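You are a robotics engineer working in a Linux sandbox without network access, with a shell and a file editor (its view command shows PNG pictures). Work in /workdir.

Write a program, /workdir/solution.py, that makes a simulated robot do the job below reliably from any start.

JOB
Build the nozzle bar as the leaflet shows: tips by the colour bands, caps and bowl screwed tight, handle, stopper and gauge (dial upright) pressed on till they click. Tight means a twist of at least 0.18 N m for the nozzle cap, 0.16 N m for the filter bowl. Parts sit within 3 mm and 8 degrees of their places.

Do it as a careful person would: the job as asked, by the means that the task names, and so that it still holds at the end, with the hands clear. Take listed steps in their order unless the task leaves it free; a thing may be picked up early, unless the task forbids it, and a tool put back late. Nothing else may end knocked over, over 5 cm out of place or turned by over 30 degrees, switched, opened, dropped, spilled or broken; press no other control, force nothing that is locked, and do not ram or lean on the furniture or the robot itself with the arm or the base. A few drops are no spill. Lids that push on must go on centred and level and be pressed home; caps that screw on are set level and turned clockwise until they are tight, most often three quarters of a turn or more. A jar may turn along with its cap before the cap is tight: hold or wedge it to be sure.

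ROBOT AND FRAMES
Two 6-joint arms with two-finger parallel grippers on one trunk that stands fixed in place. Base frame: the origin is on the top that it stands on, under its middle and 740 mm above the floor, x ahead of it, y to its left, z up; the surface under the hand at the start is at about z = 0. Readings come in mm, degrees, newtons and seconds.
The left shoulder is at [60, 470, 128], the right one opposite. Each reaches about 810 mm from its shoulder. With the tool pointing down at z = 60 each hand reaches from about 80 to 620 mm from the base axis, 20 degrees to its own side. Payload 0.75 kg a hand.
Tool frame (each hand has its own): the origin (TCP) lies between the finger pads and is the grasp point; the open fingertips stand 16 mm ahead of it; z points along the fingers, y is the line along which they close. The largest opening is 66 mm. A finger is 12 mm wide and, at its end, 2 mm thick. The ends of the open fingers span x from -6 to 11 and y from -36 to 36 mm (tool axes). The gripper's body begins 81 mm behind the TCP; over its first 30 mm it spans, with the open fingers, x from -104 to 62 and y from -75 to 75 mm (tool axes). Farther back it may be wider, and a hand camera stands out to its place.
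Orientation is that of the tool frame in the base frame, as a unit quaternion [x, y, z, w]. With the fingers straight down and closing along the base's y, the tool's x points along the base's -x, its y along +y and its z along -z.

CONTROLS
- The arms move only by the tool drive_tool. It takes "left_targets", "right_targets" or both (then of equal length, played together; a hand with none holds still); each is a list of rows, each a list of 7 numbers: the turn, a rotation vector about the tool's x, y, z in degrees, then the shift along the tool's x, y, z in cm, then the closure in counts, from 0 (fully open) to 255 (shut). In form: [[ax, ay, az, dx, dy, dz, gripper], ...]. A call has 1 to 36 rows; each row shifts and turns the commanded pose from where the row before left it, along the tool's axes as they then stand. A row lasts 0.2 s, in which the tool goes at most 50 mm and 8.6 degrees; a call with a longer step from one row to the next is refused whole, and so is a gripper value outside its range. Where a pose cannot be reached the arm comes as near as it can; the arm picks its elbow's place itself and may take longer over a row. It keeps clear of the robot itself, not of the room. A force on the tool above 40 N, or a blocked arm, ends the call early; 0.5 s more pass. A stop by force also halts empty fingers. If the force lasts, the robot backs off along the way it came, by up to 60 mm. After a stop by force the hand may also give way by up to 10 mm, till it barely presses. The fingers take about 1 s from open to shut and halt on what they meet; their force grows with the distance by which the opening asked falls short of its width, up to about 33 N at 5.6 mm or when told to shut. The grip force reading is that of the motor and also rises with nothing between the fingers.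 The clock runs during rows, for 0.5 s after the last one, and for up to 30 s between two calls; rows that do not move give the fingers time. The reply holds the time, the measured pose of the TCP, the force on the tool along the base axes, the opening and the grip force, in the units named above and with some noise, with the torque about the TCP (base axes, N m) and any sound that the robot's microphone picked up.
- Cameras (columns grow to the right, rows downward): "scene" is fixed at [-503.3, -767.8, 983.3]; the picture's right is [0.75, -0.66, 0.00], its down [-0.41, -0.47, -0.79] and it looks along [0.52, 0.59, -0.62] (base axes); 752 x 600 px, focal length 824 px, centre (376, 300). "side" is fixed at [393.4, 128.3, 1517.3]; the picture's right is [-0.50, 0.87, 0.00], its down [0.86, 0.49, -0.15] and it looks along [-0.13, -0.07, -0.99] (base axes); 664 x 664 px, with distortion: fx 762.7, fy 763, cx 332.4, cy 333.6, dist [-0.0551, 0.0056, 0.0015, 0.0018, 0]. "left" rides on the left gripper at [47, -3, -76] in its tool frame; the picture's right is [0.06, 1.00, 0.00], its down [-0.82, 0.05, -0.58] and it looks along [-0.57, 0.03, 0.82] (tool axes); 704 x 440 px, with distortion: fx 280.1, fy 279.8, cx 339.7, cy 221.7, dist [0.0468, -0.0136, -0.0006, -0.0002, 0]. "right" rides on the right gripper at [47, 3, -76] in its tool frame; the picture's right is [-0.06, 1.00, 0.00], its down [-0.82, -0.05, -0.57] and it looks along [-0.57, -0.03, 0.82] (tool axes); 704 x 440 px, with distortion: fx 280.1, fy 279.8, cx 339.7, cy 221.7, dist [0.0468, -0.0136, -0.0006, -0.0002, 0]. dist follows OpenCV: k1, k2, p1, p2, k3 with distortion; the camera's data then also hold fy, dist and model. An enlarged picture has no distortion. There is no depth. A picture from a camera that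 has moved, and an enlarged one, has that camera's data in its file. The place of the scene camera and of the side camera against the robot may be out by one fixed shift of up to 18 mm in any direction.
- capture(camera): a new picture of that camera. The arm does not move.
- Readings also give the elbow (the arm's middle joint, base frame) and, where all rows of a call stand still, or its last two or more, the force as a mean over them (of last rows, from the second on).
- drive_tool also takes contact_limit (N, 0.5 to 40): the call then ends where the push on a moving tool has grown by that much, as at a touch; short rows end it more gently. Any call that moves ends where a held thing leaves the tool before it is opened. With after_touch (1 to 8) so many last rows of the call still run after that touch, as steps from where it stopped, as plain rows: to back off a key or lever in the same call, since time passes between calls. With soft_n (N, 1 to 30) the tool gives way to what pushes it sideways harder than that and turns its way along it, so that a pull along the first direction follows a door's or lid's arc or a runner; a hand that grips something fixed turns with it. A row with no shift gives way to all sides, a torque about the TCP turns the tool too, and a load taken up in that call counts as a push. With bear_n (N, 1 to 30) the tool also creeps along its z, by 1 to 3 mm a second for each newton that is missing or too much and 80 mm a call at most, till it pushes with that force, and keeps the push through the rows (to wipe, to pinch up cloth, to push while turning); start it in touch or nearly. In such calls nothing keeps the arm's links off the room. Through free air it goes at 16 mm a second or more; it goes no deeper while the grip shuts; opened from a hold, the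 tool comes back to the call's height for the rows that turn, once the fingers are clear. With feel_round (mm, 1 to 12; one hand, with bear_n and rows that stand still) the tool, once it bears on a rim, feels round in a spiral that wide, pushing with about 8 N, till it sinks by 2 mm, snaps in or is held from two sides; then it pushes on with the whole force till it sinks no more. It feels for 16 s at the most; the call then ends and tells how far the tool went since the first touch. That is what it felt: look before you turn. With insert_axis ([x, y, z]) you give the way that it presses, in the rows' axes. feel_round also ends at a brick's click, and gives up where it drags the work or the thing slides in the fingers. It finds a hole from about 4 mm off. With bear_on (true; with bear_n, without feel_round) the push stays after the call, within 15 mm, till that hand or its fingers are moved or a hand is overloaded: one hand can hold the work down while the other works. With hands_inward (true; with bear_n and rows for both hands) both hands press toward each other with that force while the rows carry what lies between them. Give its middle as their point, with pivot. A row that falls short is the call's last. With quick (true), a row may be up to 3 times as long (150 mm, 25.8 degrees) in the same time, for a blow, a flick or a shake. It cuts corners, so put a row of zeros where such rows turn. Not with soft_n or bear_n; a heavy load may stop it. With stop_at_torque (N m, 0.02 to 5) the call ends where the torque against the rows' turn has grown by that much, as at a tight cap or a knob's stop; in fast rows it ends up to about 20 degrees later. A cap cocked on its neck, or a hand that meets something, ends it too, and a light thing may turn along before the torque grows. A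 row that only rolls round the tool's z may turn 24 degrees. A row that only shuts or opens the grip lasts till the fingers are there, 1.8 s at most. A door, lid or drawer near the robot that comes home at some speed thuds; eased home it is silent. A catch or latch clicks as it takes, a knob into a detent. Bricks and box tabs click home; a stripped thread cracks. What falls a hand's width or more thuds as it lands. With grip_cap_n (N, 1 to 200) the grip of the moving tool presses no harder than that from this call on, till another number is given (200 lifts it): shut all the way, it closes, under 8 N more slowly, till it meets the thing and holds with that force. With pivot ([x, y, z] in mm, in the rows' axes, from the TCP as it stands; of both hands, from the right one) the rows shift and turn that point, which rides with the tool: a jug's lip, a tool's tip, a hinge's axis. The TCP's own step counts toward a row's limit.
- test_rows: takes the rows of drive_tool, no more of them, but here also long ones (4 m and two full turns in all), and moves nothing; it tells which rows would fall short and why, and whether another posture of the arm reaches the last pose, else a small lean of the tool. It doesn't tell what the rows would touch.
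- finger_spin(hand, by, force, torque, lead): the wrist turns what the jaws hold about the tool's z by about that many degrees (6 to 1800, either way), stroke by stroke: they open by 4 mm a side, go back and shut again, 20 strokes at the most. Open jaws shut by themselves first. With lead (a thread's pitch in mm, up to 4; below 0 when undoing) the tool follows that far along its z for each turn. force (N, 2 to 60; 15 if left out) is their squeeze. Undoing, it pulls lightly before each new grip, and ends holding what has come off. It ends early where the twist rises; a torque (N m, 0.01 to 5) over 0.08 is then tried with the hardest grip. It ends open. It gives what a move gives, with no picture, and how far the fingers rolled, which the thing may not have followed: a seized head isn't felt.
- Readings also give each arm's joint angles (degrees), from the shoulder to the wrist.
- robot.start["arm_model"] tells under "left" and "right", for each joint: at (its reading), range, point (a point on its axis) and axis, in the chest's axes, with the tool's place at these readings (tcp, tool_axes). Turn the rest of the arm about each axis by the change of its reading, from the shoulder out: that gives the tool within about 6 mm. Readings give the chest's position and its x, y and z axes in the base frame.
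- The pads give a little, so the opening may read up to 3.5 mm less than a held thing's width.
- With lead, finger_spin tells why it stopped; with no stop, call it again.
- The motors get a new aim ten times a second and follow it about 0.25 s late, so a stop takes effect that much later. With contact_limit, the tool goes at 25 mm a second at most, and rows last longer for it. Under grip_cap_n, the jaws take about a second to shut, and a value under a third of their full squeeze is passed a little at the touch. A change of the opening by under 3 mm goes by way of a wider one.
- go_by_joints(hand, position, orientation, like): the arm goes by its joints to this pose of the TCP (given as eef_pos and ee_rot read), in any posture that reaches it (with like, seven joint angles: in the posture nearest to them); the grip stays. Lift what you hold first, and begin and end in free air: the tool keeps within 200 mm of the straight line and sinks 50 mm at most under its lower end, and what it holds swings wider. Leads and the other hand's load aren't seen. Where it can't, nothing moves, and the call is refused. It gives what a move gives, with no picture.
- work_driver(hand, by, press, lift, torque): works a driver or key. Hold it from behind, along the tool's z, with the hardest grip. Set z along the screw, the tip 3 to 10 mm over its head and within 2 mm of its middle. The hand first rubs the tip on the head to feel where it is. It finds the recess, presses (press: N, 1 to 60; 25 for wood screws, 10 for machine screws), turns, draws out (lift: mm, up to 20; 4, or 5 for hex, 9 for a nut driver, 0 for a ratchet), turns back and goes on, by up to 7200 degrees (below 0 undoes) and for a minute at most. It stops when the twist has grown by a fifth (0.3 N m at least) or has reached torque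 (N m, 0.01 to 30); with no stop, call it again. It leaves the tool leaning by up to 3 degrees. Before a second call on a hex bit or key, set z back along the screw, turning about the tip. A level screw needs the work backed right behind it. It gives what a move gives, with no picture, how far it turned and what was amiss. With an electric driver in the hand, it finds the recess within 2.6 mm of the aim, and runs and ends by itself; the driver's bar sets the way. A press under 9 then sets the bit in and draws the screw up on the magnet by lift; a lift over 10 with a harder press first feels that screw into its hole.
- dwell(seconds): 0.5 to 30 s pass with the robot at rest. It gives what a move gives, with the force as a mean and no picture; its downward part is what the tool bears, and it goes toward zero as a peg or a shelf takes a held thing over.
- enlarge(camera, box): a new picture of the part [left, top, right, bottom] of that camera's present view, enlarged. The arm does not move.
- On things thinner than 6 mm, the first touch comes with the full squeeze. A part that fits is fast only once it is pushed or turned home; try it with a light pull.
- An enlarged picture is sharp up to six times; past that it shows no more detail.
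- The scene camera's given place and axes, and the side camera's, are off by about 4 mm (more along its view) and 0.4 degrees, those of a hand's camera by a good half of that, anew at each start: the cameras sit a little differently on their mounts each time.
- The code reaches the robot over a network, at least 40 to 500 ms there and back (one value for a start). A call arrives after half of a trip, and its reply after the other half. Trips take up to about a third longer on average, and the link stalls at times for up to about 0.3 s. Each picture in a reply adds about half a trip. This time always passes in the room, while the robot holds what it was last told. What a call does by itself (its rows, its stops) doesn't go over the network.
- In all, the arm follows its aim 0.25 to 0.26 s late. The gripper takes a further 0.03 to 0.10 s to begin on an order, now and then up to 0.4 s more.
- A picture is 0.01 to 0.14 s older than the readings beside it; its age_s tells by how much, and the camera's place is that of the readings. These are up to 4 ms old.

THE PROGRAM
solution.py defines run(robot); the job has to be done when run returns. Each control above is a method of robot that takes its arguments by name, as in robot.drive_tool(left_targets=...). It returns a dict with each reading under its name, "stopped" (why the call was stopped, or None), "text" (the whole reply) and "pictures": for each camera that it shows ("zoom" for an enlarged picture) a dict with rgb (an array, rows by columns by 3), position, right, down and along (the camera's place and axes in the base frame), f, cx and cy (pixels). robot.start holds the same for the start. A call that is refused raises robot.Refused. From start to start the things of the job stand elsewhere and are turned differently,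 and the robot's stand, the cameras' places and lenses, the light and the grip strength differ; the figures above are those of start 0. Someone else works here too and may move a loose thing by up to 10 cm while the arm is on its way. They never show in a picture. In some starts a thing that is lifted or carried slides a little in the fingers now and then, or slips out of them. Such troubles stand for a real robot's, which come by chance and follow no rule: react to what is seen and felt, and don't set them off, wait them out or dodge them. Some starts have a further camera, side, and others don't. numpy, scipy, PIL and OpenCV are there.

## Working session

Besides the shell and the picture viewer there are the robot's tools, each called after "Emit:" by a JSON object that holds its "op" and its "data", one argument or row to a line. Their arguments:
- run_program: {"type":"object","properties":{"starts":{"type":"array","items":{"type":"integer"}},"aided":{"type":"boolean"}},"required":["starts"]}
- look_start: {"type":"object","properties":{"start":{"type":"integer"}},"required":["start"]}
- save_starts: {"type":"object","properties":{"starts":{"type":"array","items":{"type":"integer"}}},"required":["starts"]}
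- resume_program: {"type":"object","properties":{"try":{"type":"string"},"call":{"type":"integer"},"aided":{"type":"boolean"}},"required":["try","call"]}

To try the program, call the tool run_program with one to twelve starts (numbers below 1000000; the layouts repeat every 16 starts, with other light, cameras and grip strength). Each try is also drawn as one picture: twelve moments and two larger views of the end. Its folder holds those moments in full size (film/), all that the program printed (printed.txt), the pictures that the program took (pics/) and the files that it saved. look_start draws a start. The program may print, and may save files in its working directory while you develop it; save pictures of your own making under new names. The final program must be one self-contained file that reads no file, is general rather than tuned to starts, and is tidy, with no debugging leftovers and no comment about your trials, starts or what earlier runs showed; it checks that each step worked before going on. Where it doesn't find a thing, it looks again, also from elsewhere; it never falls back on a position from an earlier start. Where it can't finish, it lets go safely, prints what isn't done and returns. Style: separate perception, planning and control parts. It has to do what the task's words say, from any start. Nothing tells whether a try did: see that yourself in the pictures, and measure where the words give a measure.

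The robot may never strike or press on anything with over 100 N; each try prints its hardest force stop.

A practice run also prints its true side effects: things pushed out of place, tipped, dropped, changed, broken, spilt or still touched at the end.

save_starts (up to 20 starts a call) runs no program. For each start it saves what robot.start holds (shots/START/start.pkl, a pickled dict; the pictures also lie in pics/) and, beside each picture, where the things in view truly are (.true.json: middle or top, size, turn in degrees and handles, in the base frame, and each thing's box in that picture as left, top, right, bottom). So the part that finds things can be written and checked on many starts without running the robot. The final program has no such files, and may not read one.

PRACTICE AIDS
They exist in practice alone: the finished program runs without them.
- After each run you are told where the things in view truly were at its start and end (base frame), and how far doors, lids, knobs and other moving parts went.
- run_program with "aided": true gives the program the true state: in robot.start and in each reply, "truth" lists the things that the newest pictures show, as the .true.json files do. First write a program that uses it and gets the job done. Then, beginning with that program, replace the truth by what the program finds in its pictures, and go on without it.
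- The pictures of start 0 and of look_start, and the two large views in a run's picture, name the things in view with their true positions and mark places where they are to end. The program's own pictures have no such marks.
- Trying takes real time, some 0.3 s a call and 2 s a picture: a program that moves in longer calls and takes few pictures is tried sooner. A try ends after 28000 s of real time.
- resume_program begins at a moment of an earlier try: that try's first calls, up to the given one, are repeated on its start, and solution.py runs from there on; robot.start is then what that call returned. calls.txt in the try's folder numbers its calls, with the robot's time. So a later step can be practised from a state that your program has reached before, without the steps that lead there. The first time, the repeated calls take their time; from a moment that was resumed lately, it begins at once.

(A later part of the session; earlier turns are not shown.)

```bash
cd /workdir && wc src/* && cat src/00_head* src/10_geometry* src/20_solids* src/30_models*
```

```text
    18     81    572 src/00_head.py
   103    314   2417 src/10_geometry.py
   164   1096   8471 src/20_solids.py
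   165   1188   8463 src/30_models.py
   246   1482  12404 src/40_fit.py
    96    559   4710 src/50_survey.py
   204   1314  11026 src/55_parts.py
    68    445   3786 src/57_world.py
    61    419   3207 src/60_linkage.py
   375   2591  20110 src/65_planner.py
   264   1360  12418 src/70_arm.py
   166    789   7499 src/75_crew.py
    66    303   2894 src/78_turner.py
   341   1552  15292 src/80_fitter.py
   126    543   5510 src/90_job.py
  2463  14036 118779 total
"""Builds the nozzle bar with two arms, guided by fixed cameras and hand cameras.

Parts of this file: geometry, models of the things, perception, planning, control, the job.
Lengths are in mm, angles in radians unless a name says otherwise; poses are 4 x 4 matrices.
"""
import contextlib
import functools
import itertools
import re
from dataclasses import dataclass

import cv2
import numpy as np
from scipy.optimize import linear_sum_assignment
from scipy.spatial import ConvexHull
from scipy.spatial.distance import cdist
from scipy.spatial.transform import Rotation


# ======================================================================================
# Geometry
# ======================================================================================

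DEG = np.pi / 180
EX, EY, EZ = np.eye(3)


def unit(v):
    return v / np.maximum(np.linalg.norm(v, axis=-1, keepdims=True), 1e-12)


def wrap(angle, period=2 * np.pi):
    return (angle + period / 2) % period - period / 2


def angle_between(a, b):
    return np.arctan2(np.linalg.norm(np.cross(a, b)), a @ b)


def heading(v):
    return np.arctan2(v[1], v[0])


def rot(vector):
    return cv2.Rodrigues(np.asarray(vector, float))[0]


def rotvec(R):
    return Rotation.from_matrix(R).as_rotvec()


def swing(a, b):
    """The least rotation that takes direction a to direction b."""
    return rot(unit(np.cross(a, b)) * angle_between(a, b))


def frame(t=(0, 0, 0), R=None):
    T = np.eye(4)
    T[:3, 3] = t
    if R is not None:
        T[:3, :3] = R
    return T


def inverse(T):
    return frame(-T[:3, :3].T @ T[:3, 3], T[:3, :3].T)


def carry(T, points):
    return np.asarray(points, float) @ T[:3, :3].T + T[:3, 3]


def nudge(d):
    """The pose of a small change: a shift, then a rotation vector."""
    return frame(d[:3], rot(d[3:]))


def change(A, B):
    """The small change, in A's axes, that takes pose A to pose B."""
    D = inverse(A) @ B
    return np.r_[D[:3, 3], rotvec(D[:3, :3])]


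def blend(A, B, share):
    return A @ nudge(change(A, B) * share)


def lifted(T, height):
    return frame((0, 0, height)) @ T


def backed(T, distance):
    return T @ frame((0, 0, -distance))


def tilt(T):
    return angle_between(T[:3, 2], EZ)


def upright(T):
    return frame(T[:3, 3], swing(T[:3, 2], EZ) @ T[:3, :3])


def adjoint(T):
    """Takes a small change in a child's axes to its parent's; T is the child's pose."""
    R, (x, y, z) = T[:3, :3], T[:3, 3]
    lever = np.array([[0, -z, y], [z, 0, -x], [-y, x, 0]])
    return np.block([[R, lever @ R], [np.zeros((3, 3)), R]])


def spread(shift, turn_deg):
    """A covariance of small changes, from standard deviations."""
    return np.diag(np.r_[np.broadcast_to(shift, 3), np.broadcast_to(turn_deg, 3) * DEG] ** 2)


def spread_at(T, axes, shift, turn_deg):
    """The covariance of changes to pose T, from standard deviations in other axes."""
    lever = adjoint(inverse(T) @ axes)
    return lever @ spread(shift, turn_deg) @ lever.T


# ======================================================================================
# Solids and their paints
# ======================================================================================

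# The colours of a face that looks up and of an upright one, in a picture balanced on the table.
PAINTS = {
    "table": ((135, 180, 140), (135, 180, 140)), "grey": ((154, 162, 161), (112, 124, 115)),
    "steel": ((185, 195, 188), (110, 120, 108)), "hole": ((50, 50, 54), (30, 32, 33)),
    "blue": ((48, 100, 180), (12, 72, 138)), "yellow": ((230, 192, 55), (190, 152, 6)),
    "red": ((228, 58, 45), (140, 35, 15)), "green": ((50, 168, 75), (5, 92, 28)),
    "black": ((48, 49, 48), (16, 26, 18)), "dark": ((8, 16, 9), (3, 9, 4)),
    "white": ((250, 252, 242), (185, 195, 175)), "orange": ((250, 130, 45), (190, 100, 15)),
    "brass": ((160, 125, 10), (110, 95, 6)), "mesh": ((110, 130, 112), (68, 95, 70)),
    "glass": ((132, 162, 178), (105, 138, 138)), "finger": ((36, 42, 32), (26, 32, 22)),
    "plug": ((245, 248, 235), (140, 150, 128)), "pocket": ((115, 110, 95), (115, 110, 95)),
    "bore": ((85, 12, 4), (85, 12, 4)),
}
PAINT = {name: number for number, name in enumerate(PAINTS)}
PALETTE = np.array(list(PAINTS.values()), float)
TABLE_COLOUR = PALETTE[PAINT["table"], 0]


class Lathe:
    """A solid of revolution. Its profile runs from the foot's middle, round the outside, to the
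    top's middle, as (radius, height, paint of the face that ends there)."""

    def __init__(self, *profile, at=None):
        self.at = np.eye(4) if at is None else at
        self.r, self.z = np.array([corner[:2] for corner in profile], float).T
        self.paint = np.array([PAINT[corner[2]] for corner in profile[1:]])
        self.slant = unit(np.c_[np.diff(self.z), -np.diff(self.r)])
        self.middle = np.array([0, 0, (self.z.min() + self.z.max()) / 2])
        self.reach = np.hypot(self.r, self.z - self.middle[2]).max()
        self.sides = ConvexHull(np.c_[np.r_[self.r, -self.r], np.r_[self.z, self.z]]).equations
        self.corners = np.array([(r * np.cos(a), r * np.sin(a), z) for r, z in zip(self.r, self.z) if r > 0
                                 for a in np.arange(8) * np.pi / 4])

    def distance(self, points):
        """How far points lie outside the solid's hull."""
        flat = np.c_[np.hypot(points[:, 0], points[:, 1]), points[:, 2]]
        return (flat @ self.sides[:, :2].T + self.sides[:, 2]).max(1)

    def hit(self, eye, rays):
        """Where rays from the eye first meet the solid: distance, normal and paint."""
        r0, z0, dr, dz = self.r[:-1], self.z[:-1], np.diff(self.r), np.diff(self.z)
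        flat = np.abs(dz) < 1e-6
        slope = dr / np.where(flat, 1, dz)
        dx, dy, up = rays[:, :1], rays[:, 1:2], rays[:, 2:]
        at_eye = r0 + slope * (eye[2] - z0)
        a = dx * dx + dy * dy - (slope * up) ** 2
        b = eye[0] * dx + eye[1] * dy - at_eye * slope * up
        with np.errstate(invalid="ignore", divide="ignore"):
            root = np.sqrt(b * b - a * (eye[0] ** 2 + eye[1] ** 2 - at_eye ** 2))
            t = np.where(flat, (z0 - eye[2]) / up, (-b - np.sign(dz) * root) / a)
            radius = np.hypot(eye[0] + t * dx, eye[1] + t * dy)
            share = np.where(flat, (radius - r0) / dr, (eye[2] + t * up - z0) / dz)
            t = np.where((share >= 0) & (share <= 1) & (t > 0), t, np.inf)
        face = t.argmin(1)
        t = t[np.arange(len(t)), face]
        outward = unit(eye[:2] + np.minimum(t, 1e6)[:, None] * rays[:, :2])
        return t, np.c_[outward * self.slant[face, :1], self.slant[face, 1]], self.paint[face]

    def edges(self, eye, spacing):
        """Points and directions along its rims and along its outline as seen from the eye."""
        points, directions = [], []
        for r, z in zip(self.r, self.z):
            if r > 0:
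                angle = np.linspace(0, 2 * np.pi, int(2 * np.pi * r / spacing) + 8, endpoint=False)
                ring = np.c_[np.cos(angle), np.sin(angle), 0 * angle]
                points.append(ring * r + z * EZ)
                directions.append(np.cross(EZ, ring))
        for k, (outward, upward) in enumerate(self.slant):
            if outward > 0.3:
                lean = self.r[k] - upward / outward * (eye[2] - self.z[k])
                half = np.arccos(np.clip(lean / (np.hypot(*eye[:2]) + 1e-9), -1, 1))
                for angle in (heading(eye) - half, heading(eye) + half):
                    side = np.array([np.cos(angle), np.sin(angle), 0])
                    ends = np.outer(self.r[k:k + 2], side) + np.outer(self.z[k:k + 2], EZ)
                    points.append(points_along(*ends, spacing))
                    directions.append(np.tile(unit(ends[1] - ends[0]), (len(points[-1]), 1)))
        return np.vstack(points), np.vstack(directions)


class Block:
    """The convex solid spanned by some corners."""

    def __init__(self, corners, paint):
        self.at = np.eye(4)
        self.corners = np.array(corners, float)
        self.paint = PAINT[paint]
        hull = ConvexHull(self.corners)
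        self.planes = hull.equations[np.unique(hull.equations.round(4), axis=0, return_index=True)[1]]
        self.ridges = [
            (self.corners[np.delete(hull.simplices[a], k)], hull.equations[[a, b]])
            for a, neighbours in enumerate(hull.neighbors) for k, b in enumerate(neighbours)
            if a < b and hull.equations[a, :3] @ hull.equations[b, :3] < 0.9999]
        self.middle = self.corners.mean(0)
        self.reach = np.linalg.norm(self.corners - self.middle, axis=1).max()

    def distance(self, points):
        return (points @ self.planes[:, :3].T + self.planes[:, 3]).max(1)

    def hit(self, eye, rays):
        speed = rays @ self.planes[:, :3].T
        speed[speed == 0] = 1e-12
        t = -(self.planes[:, :3] @ eye + self.planes[:, 3]) / speed
        entry = np.where(speed < 0, t, -np.inf)
        first, last = entry.max(1), np.where(speed > 0, t, np.inf).min(1)
        return (np.where((first <= last) & (first > 0), first, np.inf),
                self.planes[entry.argmax(1), :3], np.full(len(rays), self.paint))

    def edges(self, eye, spacing):
        points, directions = [np.zeros((0, 3))], [np.zeros((0, 3))]
        for ends, planes in self.ridges:
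            facing = (planes[:, :3] @ eye + planes[:, 3] > 0).sum()
            if facing == 1 or facing == 2 and planes[0, :3] @ planes[1, :3] < 0.5:
                points.append(points_along(*ends, spacing))
                directions.append(np.tile(unit(ends[1] - ends[0]), (len(points[-1]), 1)))
        return np.vstack(points), np.vstack(directions)


def points_along(a, b, spacing):
    count = int(np.linalg.norm(b - a) / spacing + 0.5001)
    return a + np.outer((np.arange(count) + 0.5) / max(count, 1), b - a)


def box(xs, ys, zs, paint):
    return Block(list(itertools.product(xs, ys, zs)), paint)


def rounded_beam(half_width, ys, zs, radius, paint):
    """A beam along y whose long edges are rounded."""
    arc = [(np.cos(a), np.sin(a)) for a in np.linspace(0, np.pi / 2, 4)]
    return Block([(side * (half_width - radius + radius * c), y, z + way * radius * (s - 1))
                  for side in (-1, 1) for y in ys for way, z in zip((-1, 1), zs) for c, s in arc], paint)


def placed(solids, T):
    """Solids with their poses, when their model stands at T."""
    return [(solid, T @ solid.at) for solid in solids]


def distance_to(scene, points):
    """How far points lie from the nearest of some placed solids."""
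    return np.min([solid.distance(carry(inverse(T), points)) for solid, T in scene], 0)


def cast(scene, eye, rays):
    """What unit rays from the eye first meet among placed solids: distance, normal, paint and
    the solid's number."""
    distance, normal = np.full(len(rays), 1e6), np.tile(EZ, (len(rays), 1))
    paint, which = np.full(len(rays), PAINT["table"]), np.full(len(rays), -1)
    for number, (solid, T) in enumerate(scene):
        R = T[:3, :3]
        to_middle = R @ solid.middle + T[:3, 3] - eye
        near = np.flatnonzero(to_middle @ to_middle - (rays @ to_middle) ** 2 < solid.reach ** 2)
        if len(near):
            t, n, p = solid.hit((eye - T[:3, 3]) @ R, rays[near] @ R)
            nearer = t < distance[near]
            at = near[nearer]
            distance[at], normal[at], paint[at], which[at] = t[nearer], n[nearer] @ R.T, p[nearer], number
    return distance, normal, paint, which


# ======================================================================================
# Models of the things
# ======================================================================================

# The bar's axes: origin on the table under its middle, y along it to the filter, z up.
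BAR_TOP = 50.0
NECK_YS, NECK_TOP = (105.0, 35.0, -35.0, -105.0), 78.0
FILTER_Y, FILTER_TOP = 245.0, 70.0
STEM_Y, STEM_FOOT, STEM_TOP = 170.0, 64.0, 78.5
GAUGE_Y, STOPPER_Y, PORT_TOP = -175.0, -240.0, 66.7
BRACKETS = [box((-41, 41), (y - 13, y + 13), (0, 8), "steel") for y in (-207, 205)]


def bar_solids(bands):
    """The bare bar with these colours of the bands."""
    def post(y, *profile):
        return Lathe(*profile, at=frame((0, y, 0)))

    top = BAR_TOP
    solids = [
        rounded_beam(16.1, (-263.4, 277.5), (top - 30.5, top), 4, "grey"),
        post(FILTER_Y, (0, 30), (26, 30, "grey"), (26, 56, "grey"), (19.9, 56, "grey"),
             (19.9, FILTER_TOP - 1.2, "grey"), (19, FILTER_TOP - 0.2, "grey"), (13, FILTER_TOP - 0.2, "grey"),
             (13, 56, "hole"), (0, 56, "hole")),
        post(STEM_Y, (0, top), (13, top, "grey"), (13, STEM_FOOT, "grey"), (4, STEM_FOOT, "grey"),
             (4, STEM_TOP - 1, "steel"), (3, STEM_TOP, "steel"), (0, STEM_TOP, "steel")),
        Lathe((0, 277.5), (7.8, 277.5, "brass"), (7.8, 309, "brass"), (0, 309, "brass"),
              at=frame((0, 0, 35), rot(-EX * np.pi / 2)))]
    for y, colour in zip(NECK_YS, bands):
        solids.append(rounded_beam(16.15, (y - 14.6, y + 14.6), (top - 30.55, top + 0.05), 4, colour))
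        solids.append(post(y, (0, top), (10.8, top, "grey"), (10.8, NECK_TOP - 1, "grey"),
                           (10.1, NECK_TOP - 0.3, "grey"), (7.5, NECK_TOP - 0.3, "grey"),
                           (7.5, top + 1, "hole"), (0, top + 1, "hole")))
    for y, radius, bore, colour in ((GAUGE_Y, 9, 4.3, "blue"), (STOPPER_Y, 11, 6.3, "red")):
        solids.append(post(y, (0, top), (radius, top, "grey"), (radius, PORT_TOP - 2.8, "grey"),
                           (radius, PORT_TOP, colour), (bore, PORT_TOP, colour), (bore, top + 1, "hole"),
                           (0, top + 1, "hole")))
    return solids


# The rack's axes: origin on the table under its middle, y along it as on the bar.
RACK_HALF, RACK_TOP, STOPPER_POCKET_Y = (22.5, 245.5), 18.0, -55.0
POCKETS = {225: 7.4, 185: 7.4, 145: 5.4, 105: 5.4, 65: 5.4, 5: 4.4, -55: 6.4, -95: 5.4, -135: 5.4, -175: 7.4, -215: 7.4}
RACK = [box((-RACK_HALF[0], RACK_HALF[0]), (-RACK_HALF[1], RACK_HALF[1]), (0, RACK_TOP), "white"),
        *[Lathe((0, 0), (radius, 0, "pocket"), (radius, 0.1, "pocket"), (0, 0.1, "pocket"), at=frame((0, y, RACK_TOP)))
          for y, radius in POCKETS.items()]]

# The leaflet's axes: origin at the middle of its lower edge, y along that, leaning toward x.
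LEAFLET_HALF, LEAFLET_LENGTH = 212.0, 305.0
LEAFLET_UP = np.array([np.sin(30 * DEG), 0, np.cos(30 * DEG)])
LEAFLET = [Block([corner + y * EY for corner in (0 * EX, LEAFLET_UP * LEAFLET_LENGTH, 200 * EX)
                  for y in (-LEAFLET_HALF, LEAFLET_HALF)], "white")]


def pillar(radius, height, at):
    return Lathe((0, 0), (radius, 0, "finger"), (radius, height, "finger"), (0, height, "finger"), at=at)


# The robot's trunk and the pedestals of its arms, in its base frame.
ARM_FEET = ((60, 470, 0), (60, -470, 0))
ROBOT = [pillar(48, 30, frame()), pillar(38, 105, frame()),
         pillar(26, 700, frame((0, 0, 90), rot(-EY * 19 * DEG))),
         *[pillar(radius, height, frame(foot)) for foot in ARM_FEET for radius, height in ((104, 22), (62, 165))]]


def finger_solids(opening, *sections):
    """Both fingers in the tool's axes; a section is (z, least and most x, least and most y)."""
    return [Block([(x, side * (opening / 2 + y), z) for z, xs, ys in pair for x in xs for y in ys], "finger")
            for side in (-1, 1) for pair in zip(sections, sections[1:])]


FULL_OPENING = 66.0
FINGER_TIP = (14.2, (-0.55, 9.4), (-0.4, 1.3))
FINGER_OUTLINE = (FINGER_TIP, (-26.8, (-15.8, 11.7), (3.8, 35.6)))
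FINGER_BULK = (FINGER_TIP, (-27, (-16, 18), (3.5, 20)), (-64, (-34, 34), (5, 27)))
# The pads reach beyond what shows of the fingers.
PAD_END, PAD_XS = 16.7, (-5.5, 10.0)


@dataclass(eq=False)
class Kind:
    """A kind of part. Its axes: origin at the middle of its foot, z up when it is in place."""
    name: str
    paint: str  # by which it is spotted
    solids: list
    tilts: tuple  # at which it can rest on the table, in degrees about its y
    width: float  # between the fingers
    pinch: float  # the height on its axis at which it is gripped
    pad: tuple  # where that point lies in the tool's axes
    turns: int = 0  # how many ways round are right for it; 0 for any
    pocket: float = 6.0  # the height of its foot when it stands in the rack
    slack: float = 0.25  # how far its true outline may be from the model's
    deepest: float = -np.inf  # the height on its axis above which the fingers clear a flange

    def __post_init__(self):
        self.corners = np.vstack([solid.corners for solid in self.solids])
        self.height = self.corners[:, 2].max()
        self.middle = self.height / 2 * EZ
        self.reach = np.linalg.norm(self.corners - self.middle, axis=1).max()

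    def resting(self, tilt_deg, turn):
        """A pose in which it rests on the table with its middle over the origin."""
        R = rot(EZ * turn) @ rot(EY * tilt_deg * DEG)
        return frame((*-(R @ self.middle)[:2], -(self.corners @ R[2]).min()), R)


def nozzle_tip(paint):
    return Kind(f"{paint} tip", paint, [Lathe(
        (0, 0), (5, 0, paint), (5, 6, paint), (9.9, 6, paint), (9.9, 8.8, paint), (6.7, 8.8, paint),
        (6.6, 19.5, paint), (4.15, 25, paint), (1.1, 25, paint), (0, 25, "hole"))],
        tilts=(0, 105, 51), width=13.3, pinch=17.5, pad=(2.5, 0, 12.5), pocket=12, deepest=10.6)


TIPS = {paint: nozzle_tip(paint) for paint in ("blue", "yellow", "red")}
STRAINER = Kind("strainer", "green", [Lathe(
    (0, 0), (6.2, 0, "mesh"), (6.9, 0.7, "mesh"), (6.9, 24, "mesh"), (9.8, 24, "green"), (9.8, 32, "green"),
    (5.4, 32, "green"), (5.4, 24, "green"), (0, 24, "grey"))],
    tilts=(0, 84, 180), width=19.6, pinch=28, pad=(2.5, 0, 11.2))
CAP = Kind("nozzle cap", "black", [Lathe(
    (0, 20), (11.3, 20, "dark"), (11.3, 0, "dark"), (15.6, 0, "black"), (15.6, 22.6, "black"),
    (14.2, 24, "black"), (7, 24, "black"), (7, 20, "dark"), (0, 20, "dark"))],
    tilts=(0, 90, 180), width=32, pinch=14, pad=(0.5, 0, 8.2), slack=0.5)
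SCREEN = Kind("filter screen", "orange", [Lathe(
    (0, 0), (10.5, 0, "orange"), (12, 1.5, "orange"), (12, 5, "orange"), (12, 53, "mesh"),
    (12, 56.5, "orange"), (10.5, 58, "orange"), (0, 58, "orange"))],
    tilts=(0, 90), width=24, pinch=47, pad=(1.5, 0, 7.2))
BOWL = Kind("filter bowl", "glass", [Lathe((0, 0), (24.6, 0, "glass"), (24.6, 60, "glass"), (0, 60, "glass"))],
            tilts=(0, 90), width=49.3, pinch=45, pad=(0.5, 0, 5.2), slack=0.5)
HANDLE = Kind("valve handle", "red", [
    Lathe((0, 13), (4.3, 13, "bore"), (4.3, 0, "bore"), (11, 0, "red"), (11, 16, "red"), (0, 16, "red")),
    *[rounded_beam(5.3, ys, (0.3, 15.9), 1.5, "red") for ys in ((-27.5, -8), (8, 27.5))]],
    tilts=(0, 90, 180), width=22, pinch=9, pad=(2, 0, 9.7), turns=2)
GAUGE = Kind("pressure gauge", "black", [Lathe(
    (0, 0), (3.3, 0, "brass"), (4, 0.7, "brass"), (4, 12, "brass"), (7, 12, "brass"), (7, 22, "brass"),
    (22, 22, "black"), (22, 40, "black"), (19.6, 40, "black"), (0, 40, "white"))],
    tilts=(0, 50, 90, 180), width=44, pinch=31, pad=(1.5, 0, 7.2), turns=1)
STOPPER = Kind("stopper", "white", [Lathe(
    (0, 0), (5, 0, "plug"), (6, 1, "plug"), (6, 12, "plug"), (9.5, 12, "plug"), (9.5, 26, "plug"),
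    (7.5, 28, "plug"), (0, 28, "plug"))],
    tilts=(0, 90, 180), width=19, pinch=22, pad=(2, 0, 9.2))
STOPPER_POCKET = frame((0, STOPPER_POCKET_Y, STOPPER.pocket))
KINDS = [STRAINER, *TIPS.values(), CAP, SCREEN, BOWL, HANDLE, GAUGE, STOPPER]
HANDLE_SPAN = 55.0


@dataclass(eq=False)
class Part:
    kind: Kind
    pose: np.ndarray
    seen_from: float = np.inf  # the distance of the nearest camera that has seen it there
    dial_read: bool = False

    @property
    def turn_known(self):
        return self.kind is not GAUGE or self.dial_read

    @property
    def middle(self):
        return carry(self.pose, self.kind.middle)

    @property
    def solids(self):
        return placed(self.kind.solids, self.pose)
```

```bash
cd /workdir && cat src/40_fit* src/50_survey*
```

```text
# ======================================================================================
# Perception: pictures, and fitting a model's edges to them
# ======================================================================================

def tone(rgb):
    """Logarithmic lightness and two colour shares; shade changes mainly the first."""
    red, green, blue = rgb[..., 0], rgb[..., 1], rgb[..., 2]
    top = np.maximum(np.maximum(red, green), np.maximum(blue, 0))
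    light = np.log(0.5 * top + np.maximum(red + green + blue, 0) / 6 + 15)
    return np.stack([light, (red - green) / (top + 35), (blue - green) / (top + 35)], -1)


def likeness(seen, expected, light=0.45):
    """From 0 to 1: how well seen tones agree with expected ones."""
    off = seen - expected
    width = 0.07 + 0.13 * np.hypot(expected[..., 1], expected[..., 2]) + 0.08 * (expected[..., 0] < 4.3)
    miss = (off[..., 0] / light) ** 2 + (off[..., 1] ** 2 + off[..., 2] ** 2) / width ** 2
    return 1 / (1 + (miss / 4) ** 2)


def paint_map(tones, *paints):
    """How much each pixel looks like one of these paints, lit from above or from the side."""
    return np.max([likeness(tones, tone(colour).astype(np.float32))
                   for paint in paints for colour in PALETTE[PAINT[paint]]], axis=0)


def table_colour(rgb, guess=None):
    """The table's colour in a picture: the commonest one that is near the guess."""
    pixels = cv2.resize(rgb, None, fx=0.2, fy=0.2, interpolation=cv2.INTER_AREA).reshape(-1, 3)
    tones = tone(pixels.astype(float))
    colour = TABLE_COLOUR if guess is None else guess
    for width in (0.15, 0.08, 0.05) if guess is None else (0.05,):
        alike = (np.linalg.norm(tones[:, 1:] - tone(colour)[1:], axis=1) < width) & (tones[:, 0] > 4.4)
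        if alike.mean() > 0.03:
            lit = tones[:, 0] >= np.quantile(tones[alike, 0], 0.3)
            colour = np.median(pixels[alike & lit], axis=0)
    return colour


class View:
    """A picture without distortion, balanced on the table's colour, with the camera's pose in the
    world and the solids that ride in front of its lens."""

    def __init__(self, picture, table=None):
        rgb = picture["rgb"]
        self.size = np.array(rgb.shape[1::-1])
        self.focal = np.array([picture["f"], picture.get("fy", picture["f"])], float)
        self.centre = np.array([picture["cx"], picture["cy"]], float) - 0.5
        self.table = table_colour(rgb, table)
        if np.any(picture.get("dist", 0)):
            K = np.array([[self.focal[0], 0, self.centre[0]], [0, self.focal[1], self.centre[1]], [0, 0, 1]])
            zoom = 1 + max(picture["dist"][0], 0)
            self.focal *= zoom
            maps = cv2.initUndistortRectifyMap(K, np.array(picture["dist"], float), None, K * (zoom, zoom, 1),
                                               rgb.shape[1::-1], cv2.CV_32FC1)
            rgb = cv2.remap(rgb, *maps, cv2.INTER_CUBIC, borderMode=cv2.BORDER_REPLICATE)
        gain = (TABLE_COLOUR / self.table).astype(np.float32)
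        self.rgb = cv2.GaussianBlur(rgb * gain, (0, 0), 0.6)
        axes = np.array([picture["right"], picture["down"], picture["along"]], float).T
        self.camera = frame(picture["position"], Rotation.from_matrix(axes).as_matrix())
        self.riders = []

    @property
    def eye(self):
        return self.camera[:3, 3]

    def local(self, points):
        return (np.asarray(points, float) - self.eye) @ self.camera[:3, :3]

    def pixels(self, points):
        """Where points of the world appear."""
        local = self.local(points)
        return local[..., :2] / np.maximum(local[..., 2:], 1) * self.focal + self.centre

    def scale(self, points):
        """Pixels for a millimetre at these points."""
        return self.focal[0] / np.maximum(self.local(points)[..., 2], 20)

    def rays(self, pixels):
        flat = (np.asarray(pixels, float) - self.centre) / self.focal
        return unit(np.concatenate([flat, np.ones_like(flat[..., :1])], -1)) @ self.camera[:3, :3].T

    def ground(self, pixel, height):
        """The point at this height that appears at the pixel."""
        ray = self.rays(pixel)
        return self.eye + ray * (height - self.eye[2]) / min(ray[2], -0.05)

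    def cast(self, scene, rays):
        return cast(scene + [(solid, self.camera @ T) for solid, T in self.riders], self.eye, rays)

    def holds(self, pixels, margin=3):
        return ((pixels >= margin) & (pixels <= self.size - 1 - margin)).all(-1)

    def colours(self, pixels):
        """The colours at a grid of pixels."""
        return cv2.remap(self.rgb, pixels.astype(np.float32), None, cv2.INTER_LINEAR,
                         borderMode=cv2.BORDER_REPLICATE)


def expected_tone(paint, normal):
    lit = np.clip(normal[:, 2:], -0.3, 1)
    return tone(PALETTE[paint, 0] * lit + PALETTE[paint, 1] * (1 - lit))


class Outline:
    """The edges of a model that other solids don't hide in a view: points in the model's axes,
    directions across the edges in the picture, and for both sides the tone expected and whether
    it is the model's own. Distances across the edges count in grains: so many pixels as the model
    may be out by."""

    def __init__(self, view, solids, pose, others, density, slack):
        self.view = view
        own = placed(solids, pose)
        scene = own + others
        points, directions = [], []
        for solid, T in own:
            spacing = max(density / view.scale(carry(T, solid.middle)), 0.7)
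            p, d = solid.edges(carry(inverse(T), view.eye), spacing)
            points.append(carry(T, p))
            directions.append(d @ T[:3, :3].T)
        points, directions = np.vstack(points), np.vstack(directions)
        pixels = view.pixels(points)
        across = unit(view.pixels(points + 0.01 * directions) - pixels)[:, ::-1] * (1, -1)
        keep = view.holds(pixels) & (view.local(points)[:, 2] > 20)
        sight = points[keep] - view.eye
        keep[keep] = view.cast(scene, unit(sight))[0] > np.linalg.norm(sight, axis=1) - 1.0
        points, pixels, across = points[keep], pixels[keep], across[keep]

        def beside(offset):
            _, normal, paint, which = view.cast(scene, view.rays(pixels + offset * across))
            return expected_tone(paint, normal), (which >= 0) & (which < len(own))

        tones, is_own = (np.stack(pair, 1) for pair in zip(beside(-1.3), beside(1.3)))
        hair = 0.1 * view.scale(points)[:, None]
        keep = np.linalg.norm(beside(-hair)[0] - beside(hair)[0], axis=1) > 0.1
        keep &= (np.linalg.norm(tones[:, 0] - tones[:, 1], axis=1) > 0.12) & is_own.any(1)
        self.points, self.across = carry(inverse(pose), points[keep]), across[keep]
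        self.tones, self.own = tones[keep], is_own[keep]
        self.grain = max(1.0, slack * np.median(view.scale(points))) if len(points) else 1.0
        self.spots = self.weights = None

    def places(self, pose):
        return (self.view.pixels(carry(pose, self.points)) * self.across).sum(1) / self.grain

    def slopes(self, pose):
        """How each point moves across its edge with a small change of the pose."""
        p = self.view.local(carry(pose, self.points))
        pull = self.across * self.view.focal / p[:, 2:] / self.grain
        force = np.c_[pull, -(pull * p[:, :2]).sum(1) / p[:, 2]] @ self.view.camera[:3, :3].T @ pose[:3, :3]
        return np.c_[force, np.cross(self.points, force)]

    def find_edges(self, pose, reach, choices=5):
        """Notes, for each point, the likeliest edges in the picture within reach."""
        steps = int(reach * self.grain) + 4
        offsets = np.arange(-steps, steps + 1)
        grid = self.view.pixels(carry(pose, self.points))[:, None] + offsets[:, None] * self.across[:, None]
        along = self.across[:, None, ::-1] * (1, -1)
        strip = sum(self.view.colours(grid + way * along) for way in (-1, 0, 1)) / 3
        slope = np.linalg.norm(strip[:, 4:-2] - strip[:, 2:-4], axis=2)
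        before, at, after = slope[:, :-2], slope[:, 1:-1], slope[:, 2:]
        tones = tone(strip)
        inner, outer = tones[:, 2:-6], tones[:, 6:-2]
        weight = ((at > before) & (at >= after)) * at ** 2 / (at ** 2 + 8 ** 2) * self.view.holds(grid[:, 4:-4])
        for side, seen in enumerate((inner, outer)):
            floor = np.where(self.own[:, side], 0.03, 0.3)[:, None]
            weight = weight * (floor + (1 - floor) * likeness(seen, self.tones[:, side, None]))
        scale = (0.6, 1, 1)
        step, due = (inner - outer) * scale, (self.tones[:, 0] - self.tones[:, 1]) * scale
        agreement = np.clip((unit(step) * unit(due)[:, None]).sum(2), 0, 1)
        size = np.linalg.norm(step, axis=2) / np.linalg.norm(due, axis=1)[:, None]
        weight = weight * (0.1 + 0.9 * agreement ** 2) * np.minimum(size / 0.4, 1) ** 2
        best = np.argsort(-weight, axis=1)[:, :choices]
        fine = np.clip((after - before) / (2 * np.maximum(2 * at - before - after, 1e-6)), -0.5, 0.5)
        self.spots = np.take_along_axis(offsets[4:-4] + fine, best, 1) / self.grain + self.places(pose)[:, None]
        self.weights = np.take_along_axis(weight, best, 1)

    def gaps(self, pose):
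        return self.spots - self.places(pose)[:, None]

    def support(self, gaps, width):
        """How well edges in the picture back each point; gaps lead from points to edges."""
        return (self.weights * np.exp(-0.5 * (gaps / width) ** 2)).max(-1)

    def likeliest_change(self, pose, covariance, tries=600):
        """Of many changes drawn from the covariance, the one that the edges back best, and how coarse it is."""
        slopes = self.slopes(pose)
        values, vectors = np.linalg.eigh(covariance)
        root = vectors * np.sqrt(np.maximum(values, 0))
        motion = slopes @ root
        strengths, modes = np.linalg.eigh(motion.T @ motion / len(motion))
        strengths = np.sqrt(np.maximum(strengths, 0))
        width = max(1.5, 0.2 * strengths[-1], 0.5 * strengths[-4])
        draws = np.random.default_rng(0).normal(size=(tries, 6)) * (strengths > 0.7 * width) * 1.2
        draws[0] = 0
        changes = draws @ (root @ modes).T
        gaps = self.gaps(pose).astype(np.float32) - (changes @ slopes.T).astype(np.float32)[..., None]
        total = self.support(gaps, width).mean(1) - 0.004 * (draws ** 2).sum(1)
        return changes[total.argmax()], width


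@dataclass
class Fit:
    """A model's pose in the world, what the picture alone tells about small changes of it, and
    the share of its outline that the picture backs."""
    pose: np.ndarray
    information: np.ndarray
    score: float = 0.0
    outline: Outline = None

    @property
    def covariance(self):
        return np.linalg.inv(self.information + np.linalg.inv(spread(100, 30)))

    @property
    def count(self):
        return len(self.outline.points) if self.outline else 0


def fit(view, solids, guess, covariance, others=(), passes=3, density=5, slack=0.2):
    """Fits a model's edges to a view; the covariance is that of changes to the guessed pose."""
    prior = np.linalg.inv(covariance)
    pose, width, result = guess, 2.0, Fit(guess, np.zeros((6, 6)))
    for number in range(passes):
        line = Outline(view, solids, pose, list(others), density * (1.6 if number == 0 else 1), slack)
        if len(line.points) < 6:
            break
        if number == 0:
            slopes = line.slopes(pose)
            sway = np.sqrt(np.quantile(((slopes @ covariance) * slopes).sum(1), 0.8))
            line.find_edges(pose, np.clip(2.5 * sway, 4, 70))
            jump, width = line.likeliest_change(pose, covariance)
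            pose = pose @ nudge(jump)
        else:
            line.find_edges(pose, 2.5 * width + 2)
        for sigma in np.geomspace(width, max(0.3 * width, 0.9), 6):
            gaps, slopes = line.gaps(pose), line.slopes(pose) / sigma
            belief = line.weights * np.exp(-0.5 * (gaps / sigma) ** 2)
            belief /= belief.sum(1, keepdims=True) + 0.2
            information = slopes.T @ (slopes * belief.sum(1)[:, None]) / 4
            pull = slopes.T @ (belief * gaps).sum(1) / sigma / 4 - prior @ change(guess, pose)
            pose = pose @ nudge(np.linalg.solve(information + prior, pull))
        width = max(0.5 * width, 1.5)
        result = Fit(pose, information, float(line.support(line.gaps(pose), 1.3).mean()), line)
    return result


# ======================================================================================
# Perception: finding the fixed things
# ======================================================================================

TABLE_XS, TABLE_YS = (-60, 860), (-760, 760)
BAND_COLOURS = tuple(TIPS)


def best_placement(views, probes, headings, step):
    """The level pose at which a model's probes best match the views; a probe is (points, paints, weight)."""
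    margin = 400
    xs, ys = (np.arange(low - margin, high + margin, step) for low, high in (TABLE_XS, TABLE_YS))
    ground = np.stack([*np.meshgrid(xs, ys, indexing="ij"), np.zeros((len(xs), len(ys)))], -1)
    inner, layers = margin // step, []
    for points, paints, weight in probes:
        for height in np.unique(points[:, 2]):
            layer = 0
            for view in views:
                pixels = view.pixels(ground + height * EZ)
                layer = layer + paint_map(tone(view.colours(pixels)), *paints) * view.holds(pixels)
            layers.append((cv2.blur(layer, (2, 2)) * weight / len(points), points[points[:, 2] == height]))
    best = (-np.inf, None)
    for turn in headings:
        total = 0
        for layer, points in layers:
            for dx, dy in np.rint((points @ rot(EZ * turn).T)[:, :2] / step).astype(int) + inner:
                total = total + layer[dx:dx + len(xs) - 2 * inner, dy:dy + len(ys) - 2 * inner]
        i, j = np.unravel_index(total.argmax(), total.shape)
        if total[i, j] > best[0]:
            best = (total[i, j], frame((xs[i + inner], ys[j + inner], 0), rot(EZ * turn)))
    return best[1]


def grid(xs, ys, zs):
    return np.array(list(itertools.product(xs, ys, zs)), float)


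def spot_bar(views):
    between = (-210, -140, -70, 0, 70, 140, 205)
    probes = [(grid((-13, 13), NECK_YS, [BAR_TOP]), BAND_COLOURS, 1.0),
              (grid([0], between, [BAR_TOP]), ["grey"], 1.0),
              (grid([0], between, [BAR_TOP]), BAND_COLOURS, -1.0),
              (grid((-8, 8), [STOPPER_Y], [PORT_TOP]), ["red"], 0.3),
              (grid([0], (285, 298), [40]), ["brass"], 0.3)]
    return best_placement(views, probes, np.arange(-180, 180, 1.5) * DEG, 5)


def spot_rack(views):
    along = np.linspace(-1, 1, 12) * (RACK_HALF[1] - 8)
    probes = [(grid((-13, 13), along, [RACK_TOP]), ["white"], 1.0),
              (grid((-45, 45), along, [RACK_TOP]), ["white"], -1.0),
              (grid([0], np.array([-1, 1]) * (RACK_HALF[1] + 18), [RACK_TOP]), ["white"], -0.2)]
    return best_placement(views, probes, np.arange(-90, 90, 1.5) * DEG, 5)


def spot_leaflet(views):
    def on_sheet(ys, ups):
        return np.round([up * LEAFLET_UP + y * EY for y in ys for up in ups], 1)

    half, length = LEAFLET_HALF, LEAFLET_LENGTH
    across, upward = np.linspace(15 - half, half - 15, 5), np.linspace(15, length - 15, 4)
    probes = [(on_sheet(across, upward), ["white"], 2.0),
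              (on_sheet((-half - 15, half + 15), upward), ["white"], -0.5),
              (on_sheet(across, (-15, length + 15)), ["white"], -0.5)]
    return best_placement(views, probes, np.arange(-60, 61, 3) * DEG, 8)


def fit_level(views, solids, pose, shift, turn_deg, others):
    """Fits a thing that stands level on the table to several views."""
    free = [0, 1, 5]
    for share in (1, 0.3):
        covariance = spread((shift * share, shift * share, 1.5), (0.3, 0.3, turn_deg * share))
        information, pull = np.linalg.inv(covariance), np.zeros(6)
        for view in views:
            found = fit(view, solids, pose, covariance, others)
            if found.score > 0.3:
                weight = np.linalg.inv(found.covariance + spread(1, 0.2))
                information, pull = information + weight, pull + weight @ change(pose, found.pose)
        x, y, turn = np.linalg.solve(information[np.ix_(free, free)], pull[free])
        pose = pose @ frame((x, y, 0), rot(EZ * turn))
    return pose


def band_colours(views, bar):
    """The colour of the band at each neck, from the points of it that nothing hides."""
    scene, colours = placed(bar_solids(["grey"] * len(NECK_YS)), bar), []
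    for y in NECK_YS:
        points = carry(bar, grid((-12, -8, 8, 12), (y - 11, y + 11), [BAR_TOP]))
        votes = np.zeros(len(BAND_COLOURS))
        for view in views:
            pixels, sights = view.pixels(points), points - view.eye
            clear = view.holds(pixels) & (view.cast(scene, unit(sights))[0] > np.linalg.norm(sights, axis=1) - 3)
            tones = tone(view.colours(pixels[None]))[0]
            votes += [paint_map(tones, colour) @ (clear * view.scale(points)) for colour in BAND_COLOURS]
        colours.append(BAND_COLOURS[votes.argmax()])
    return colours
```

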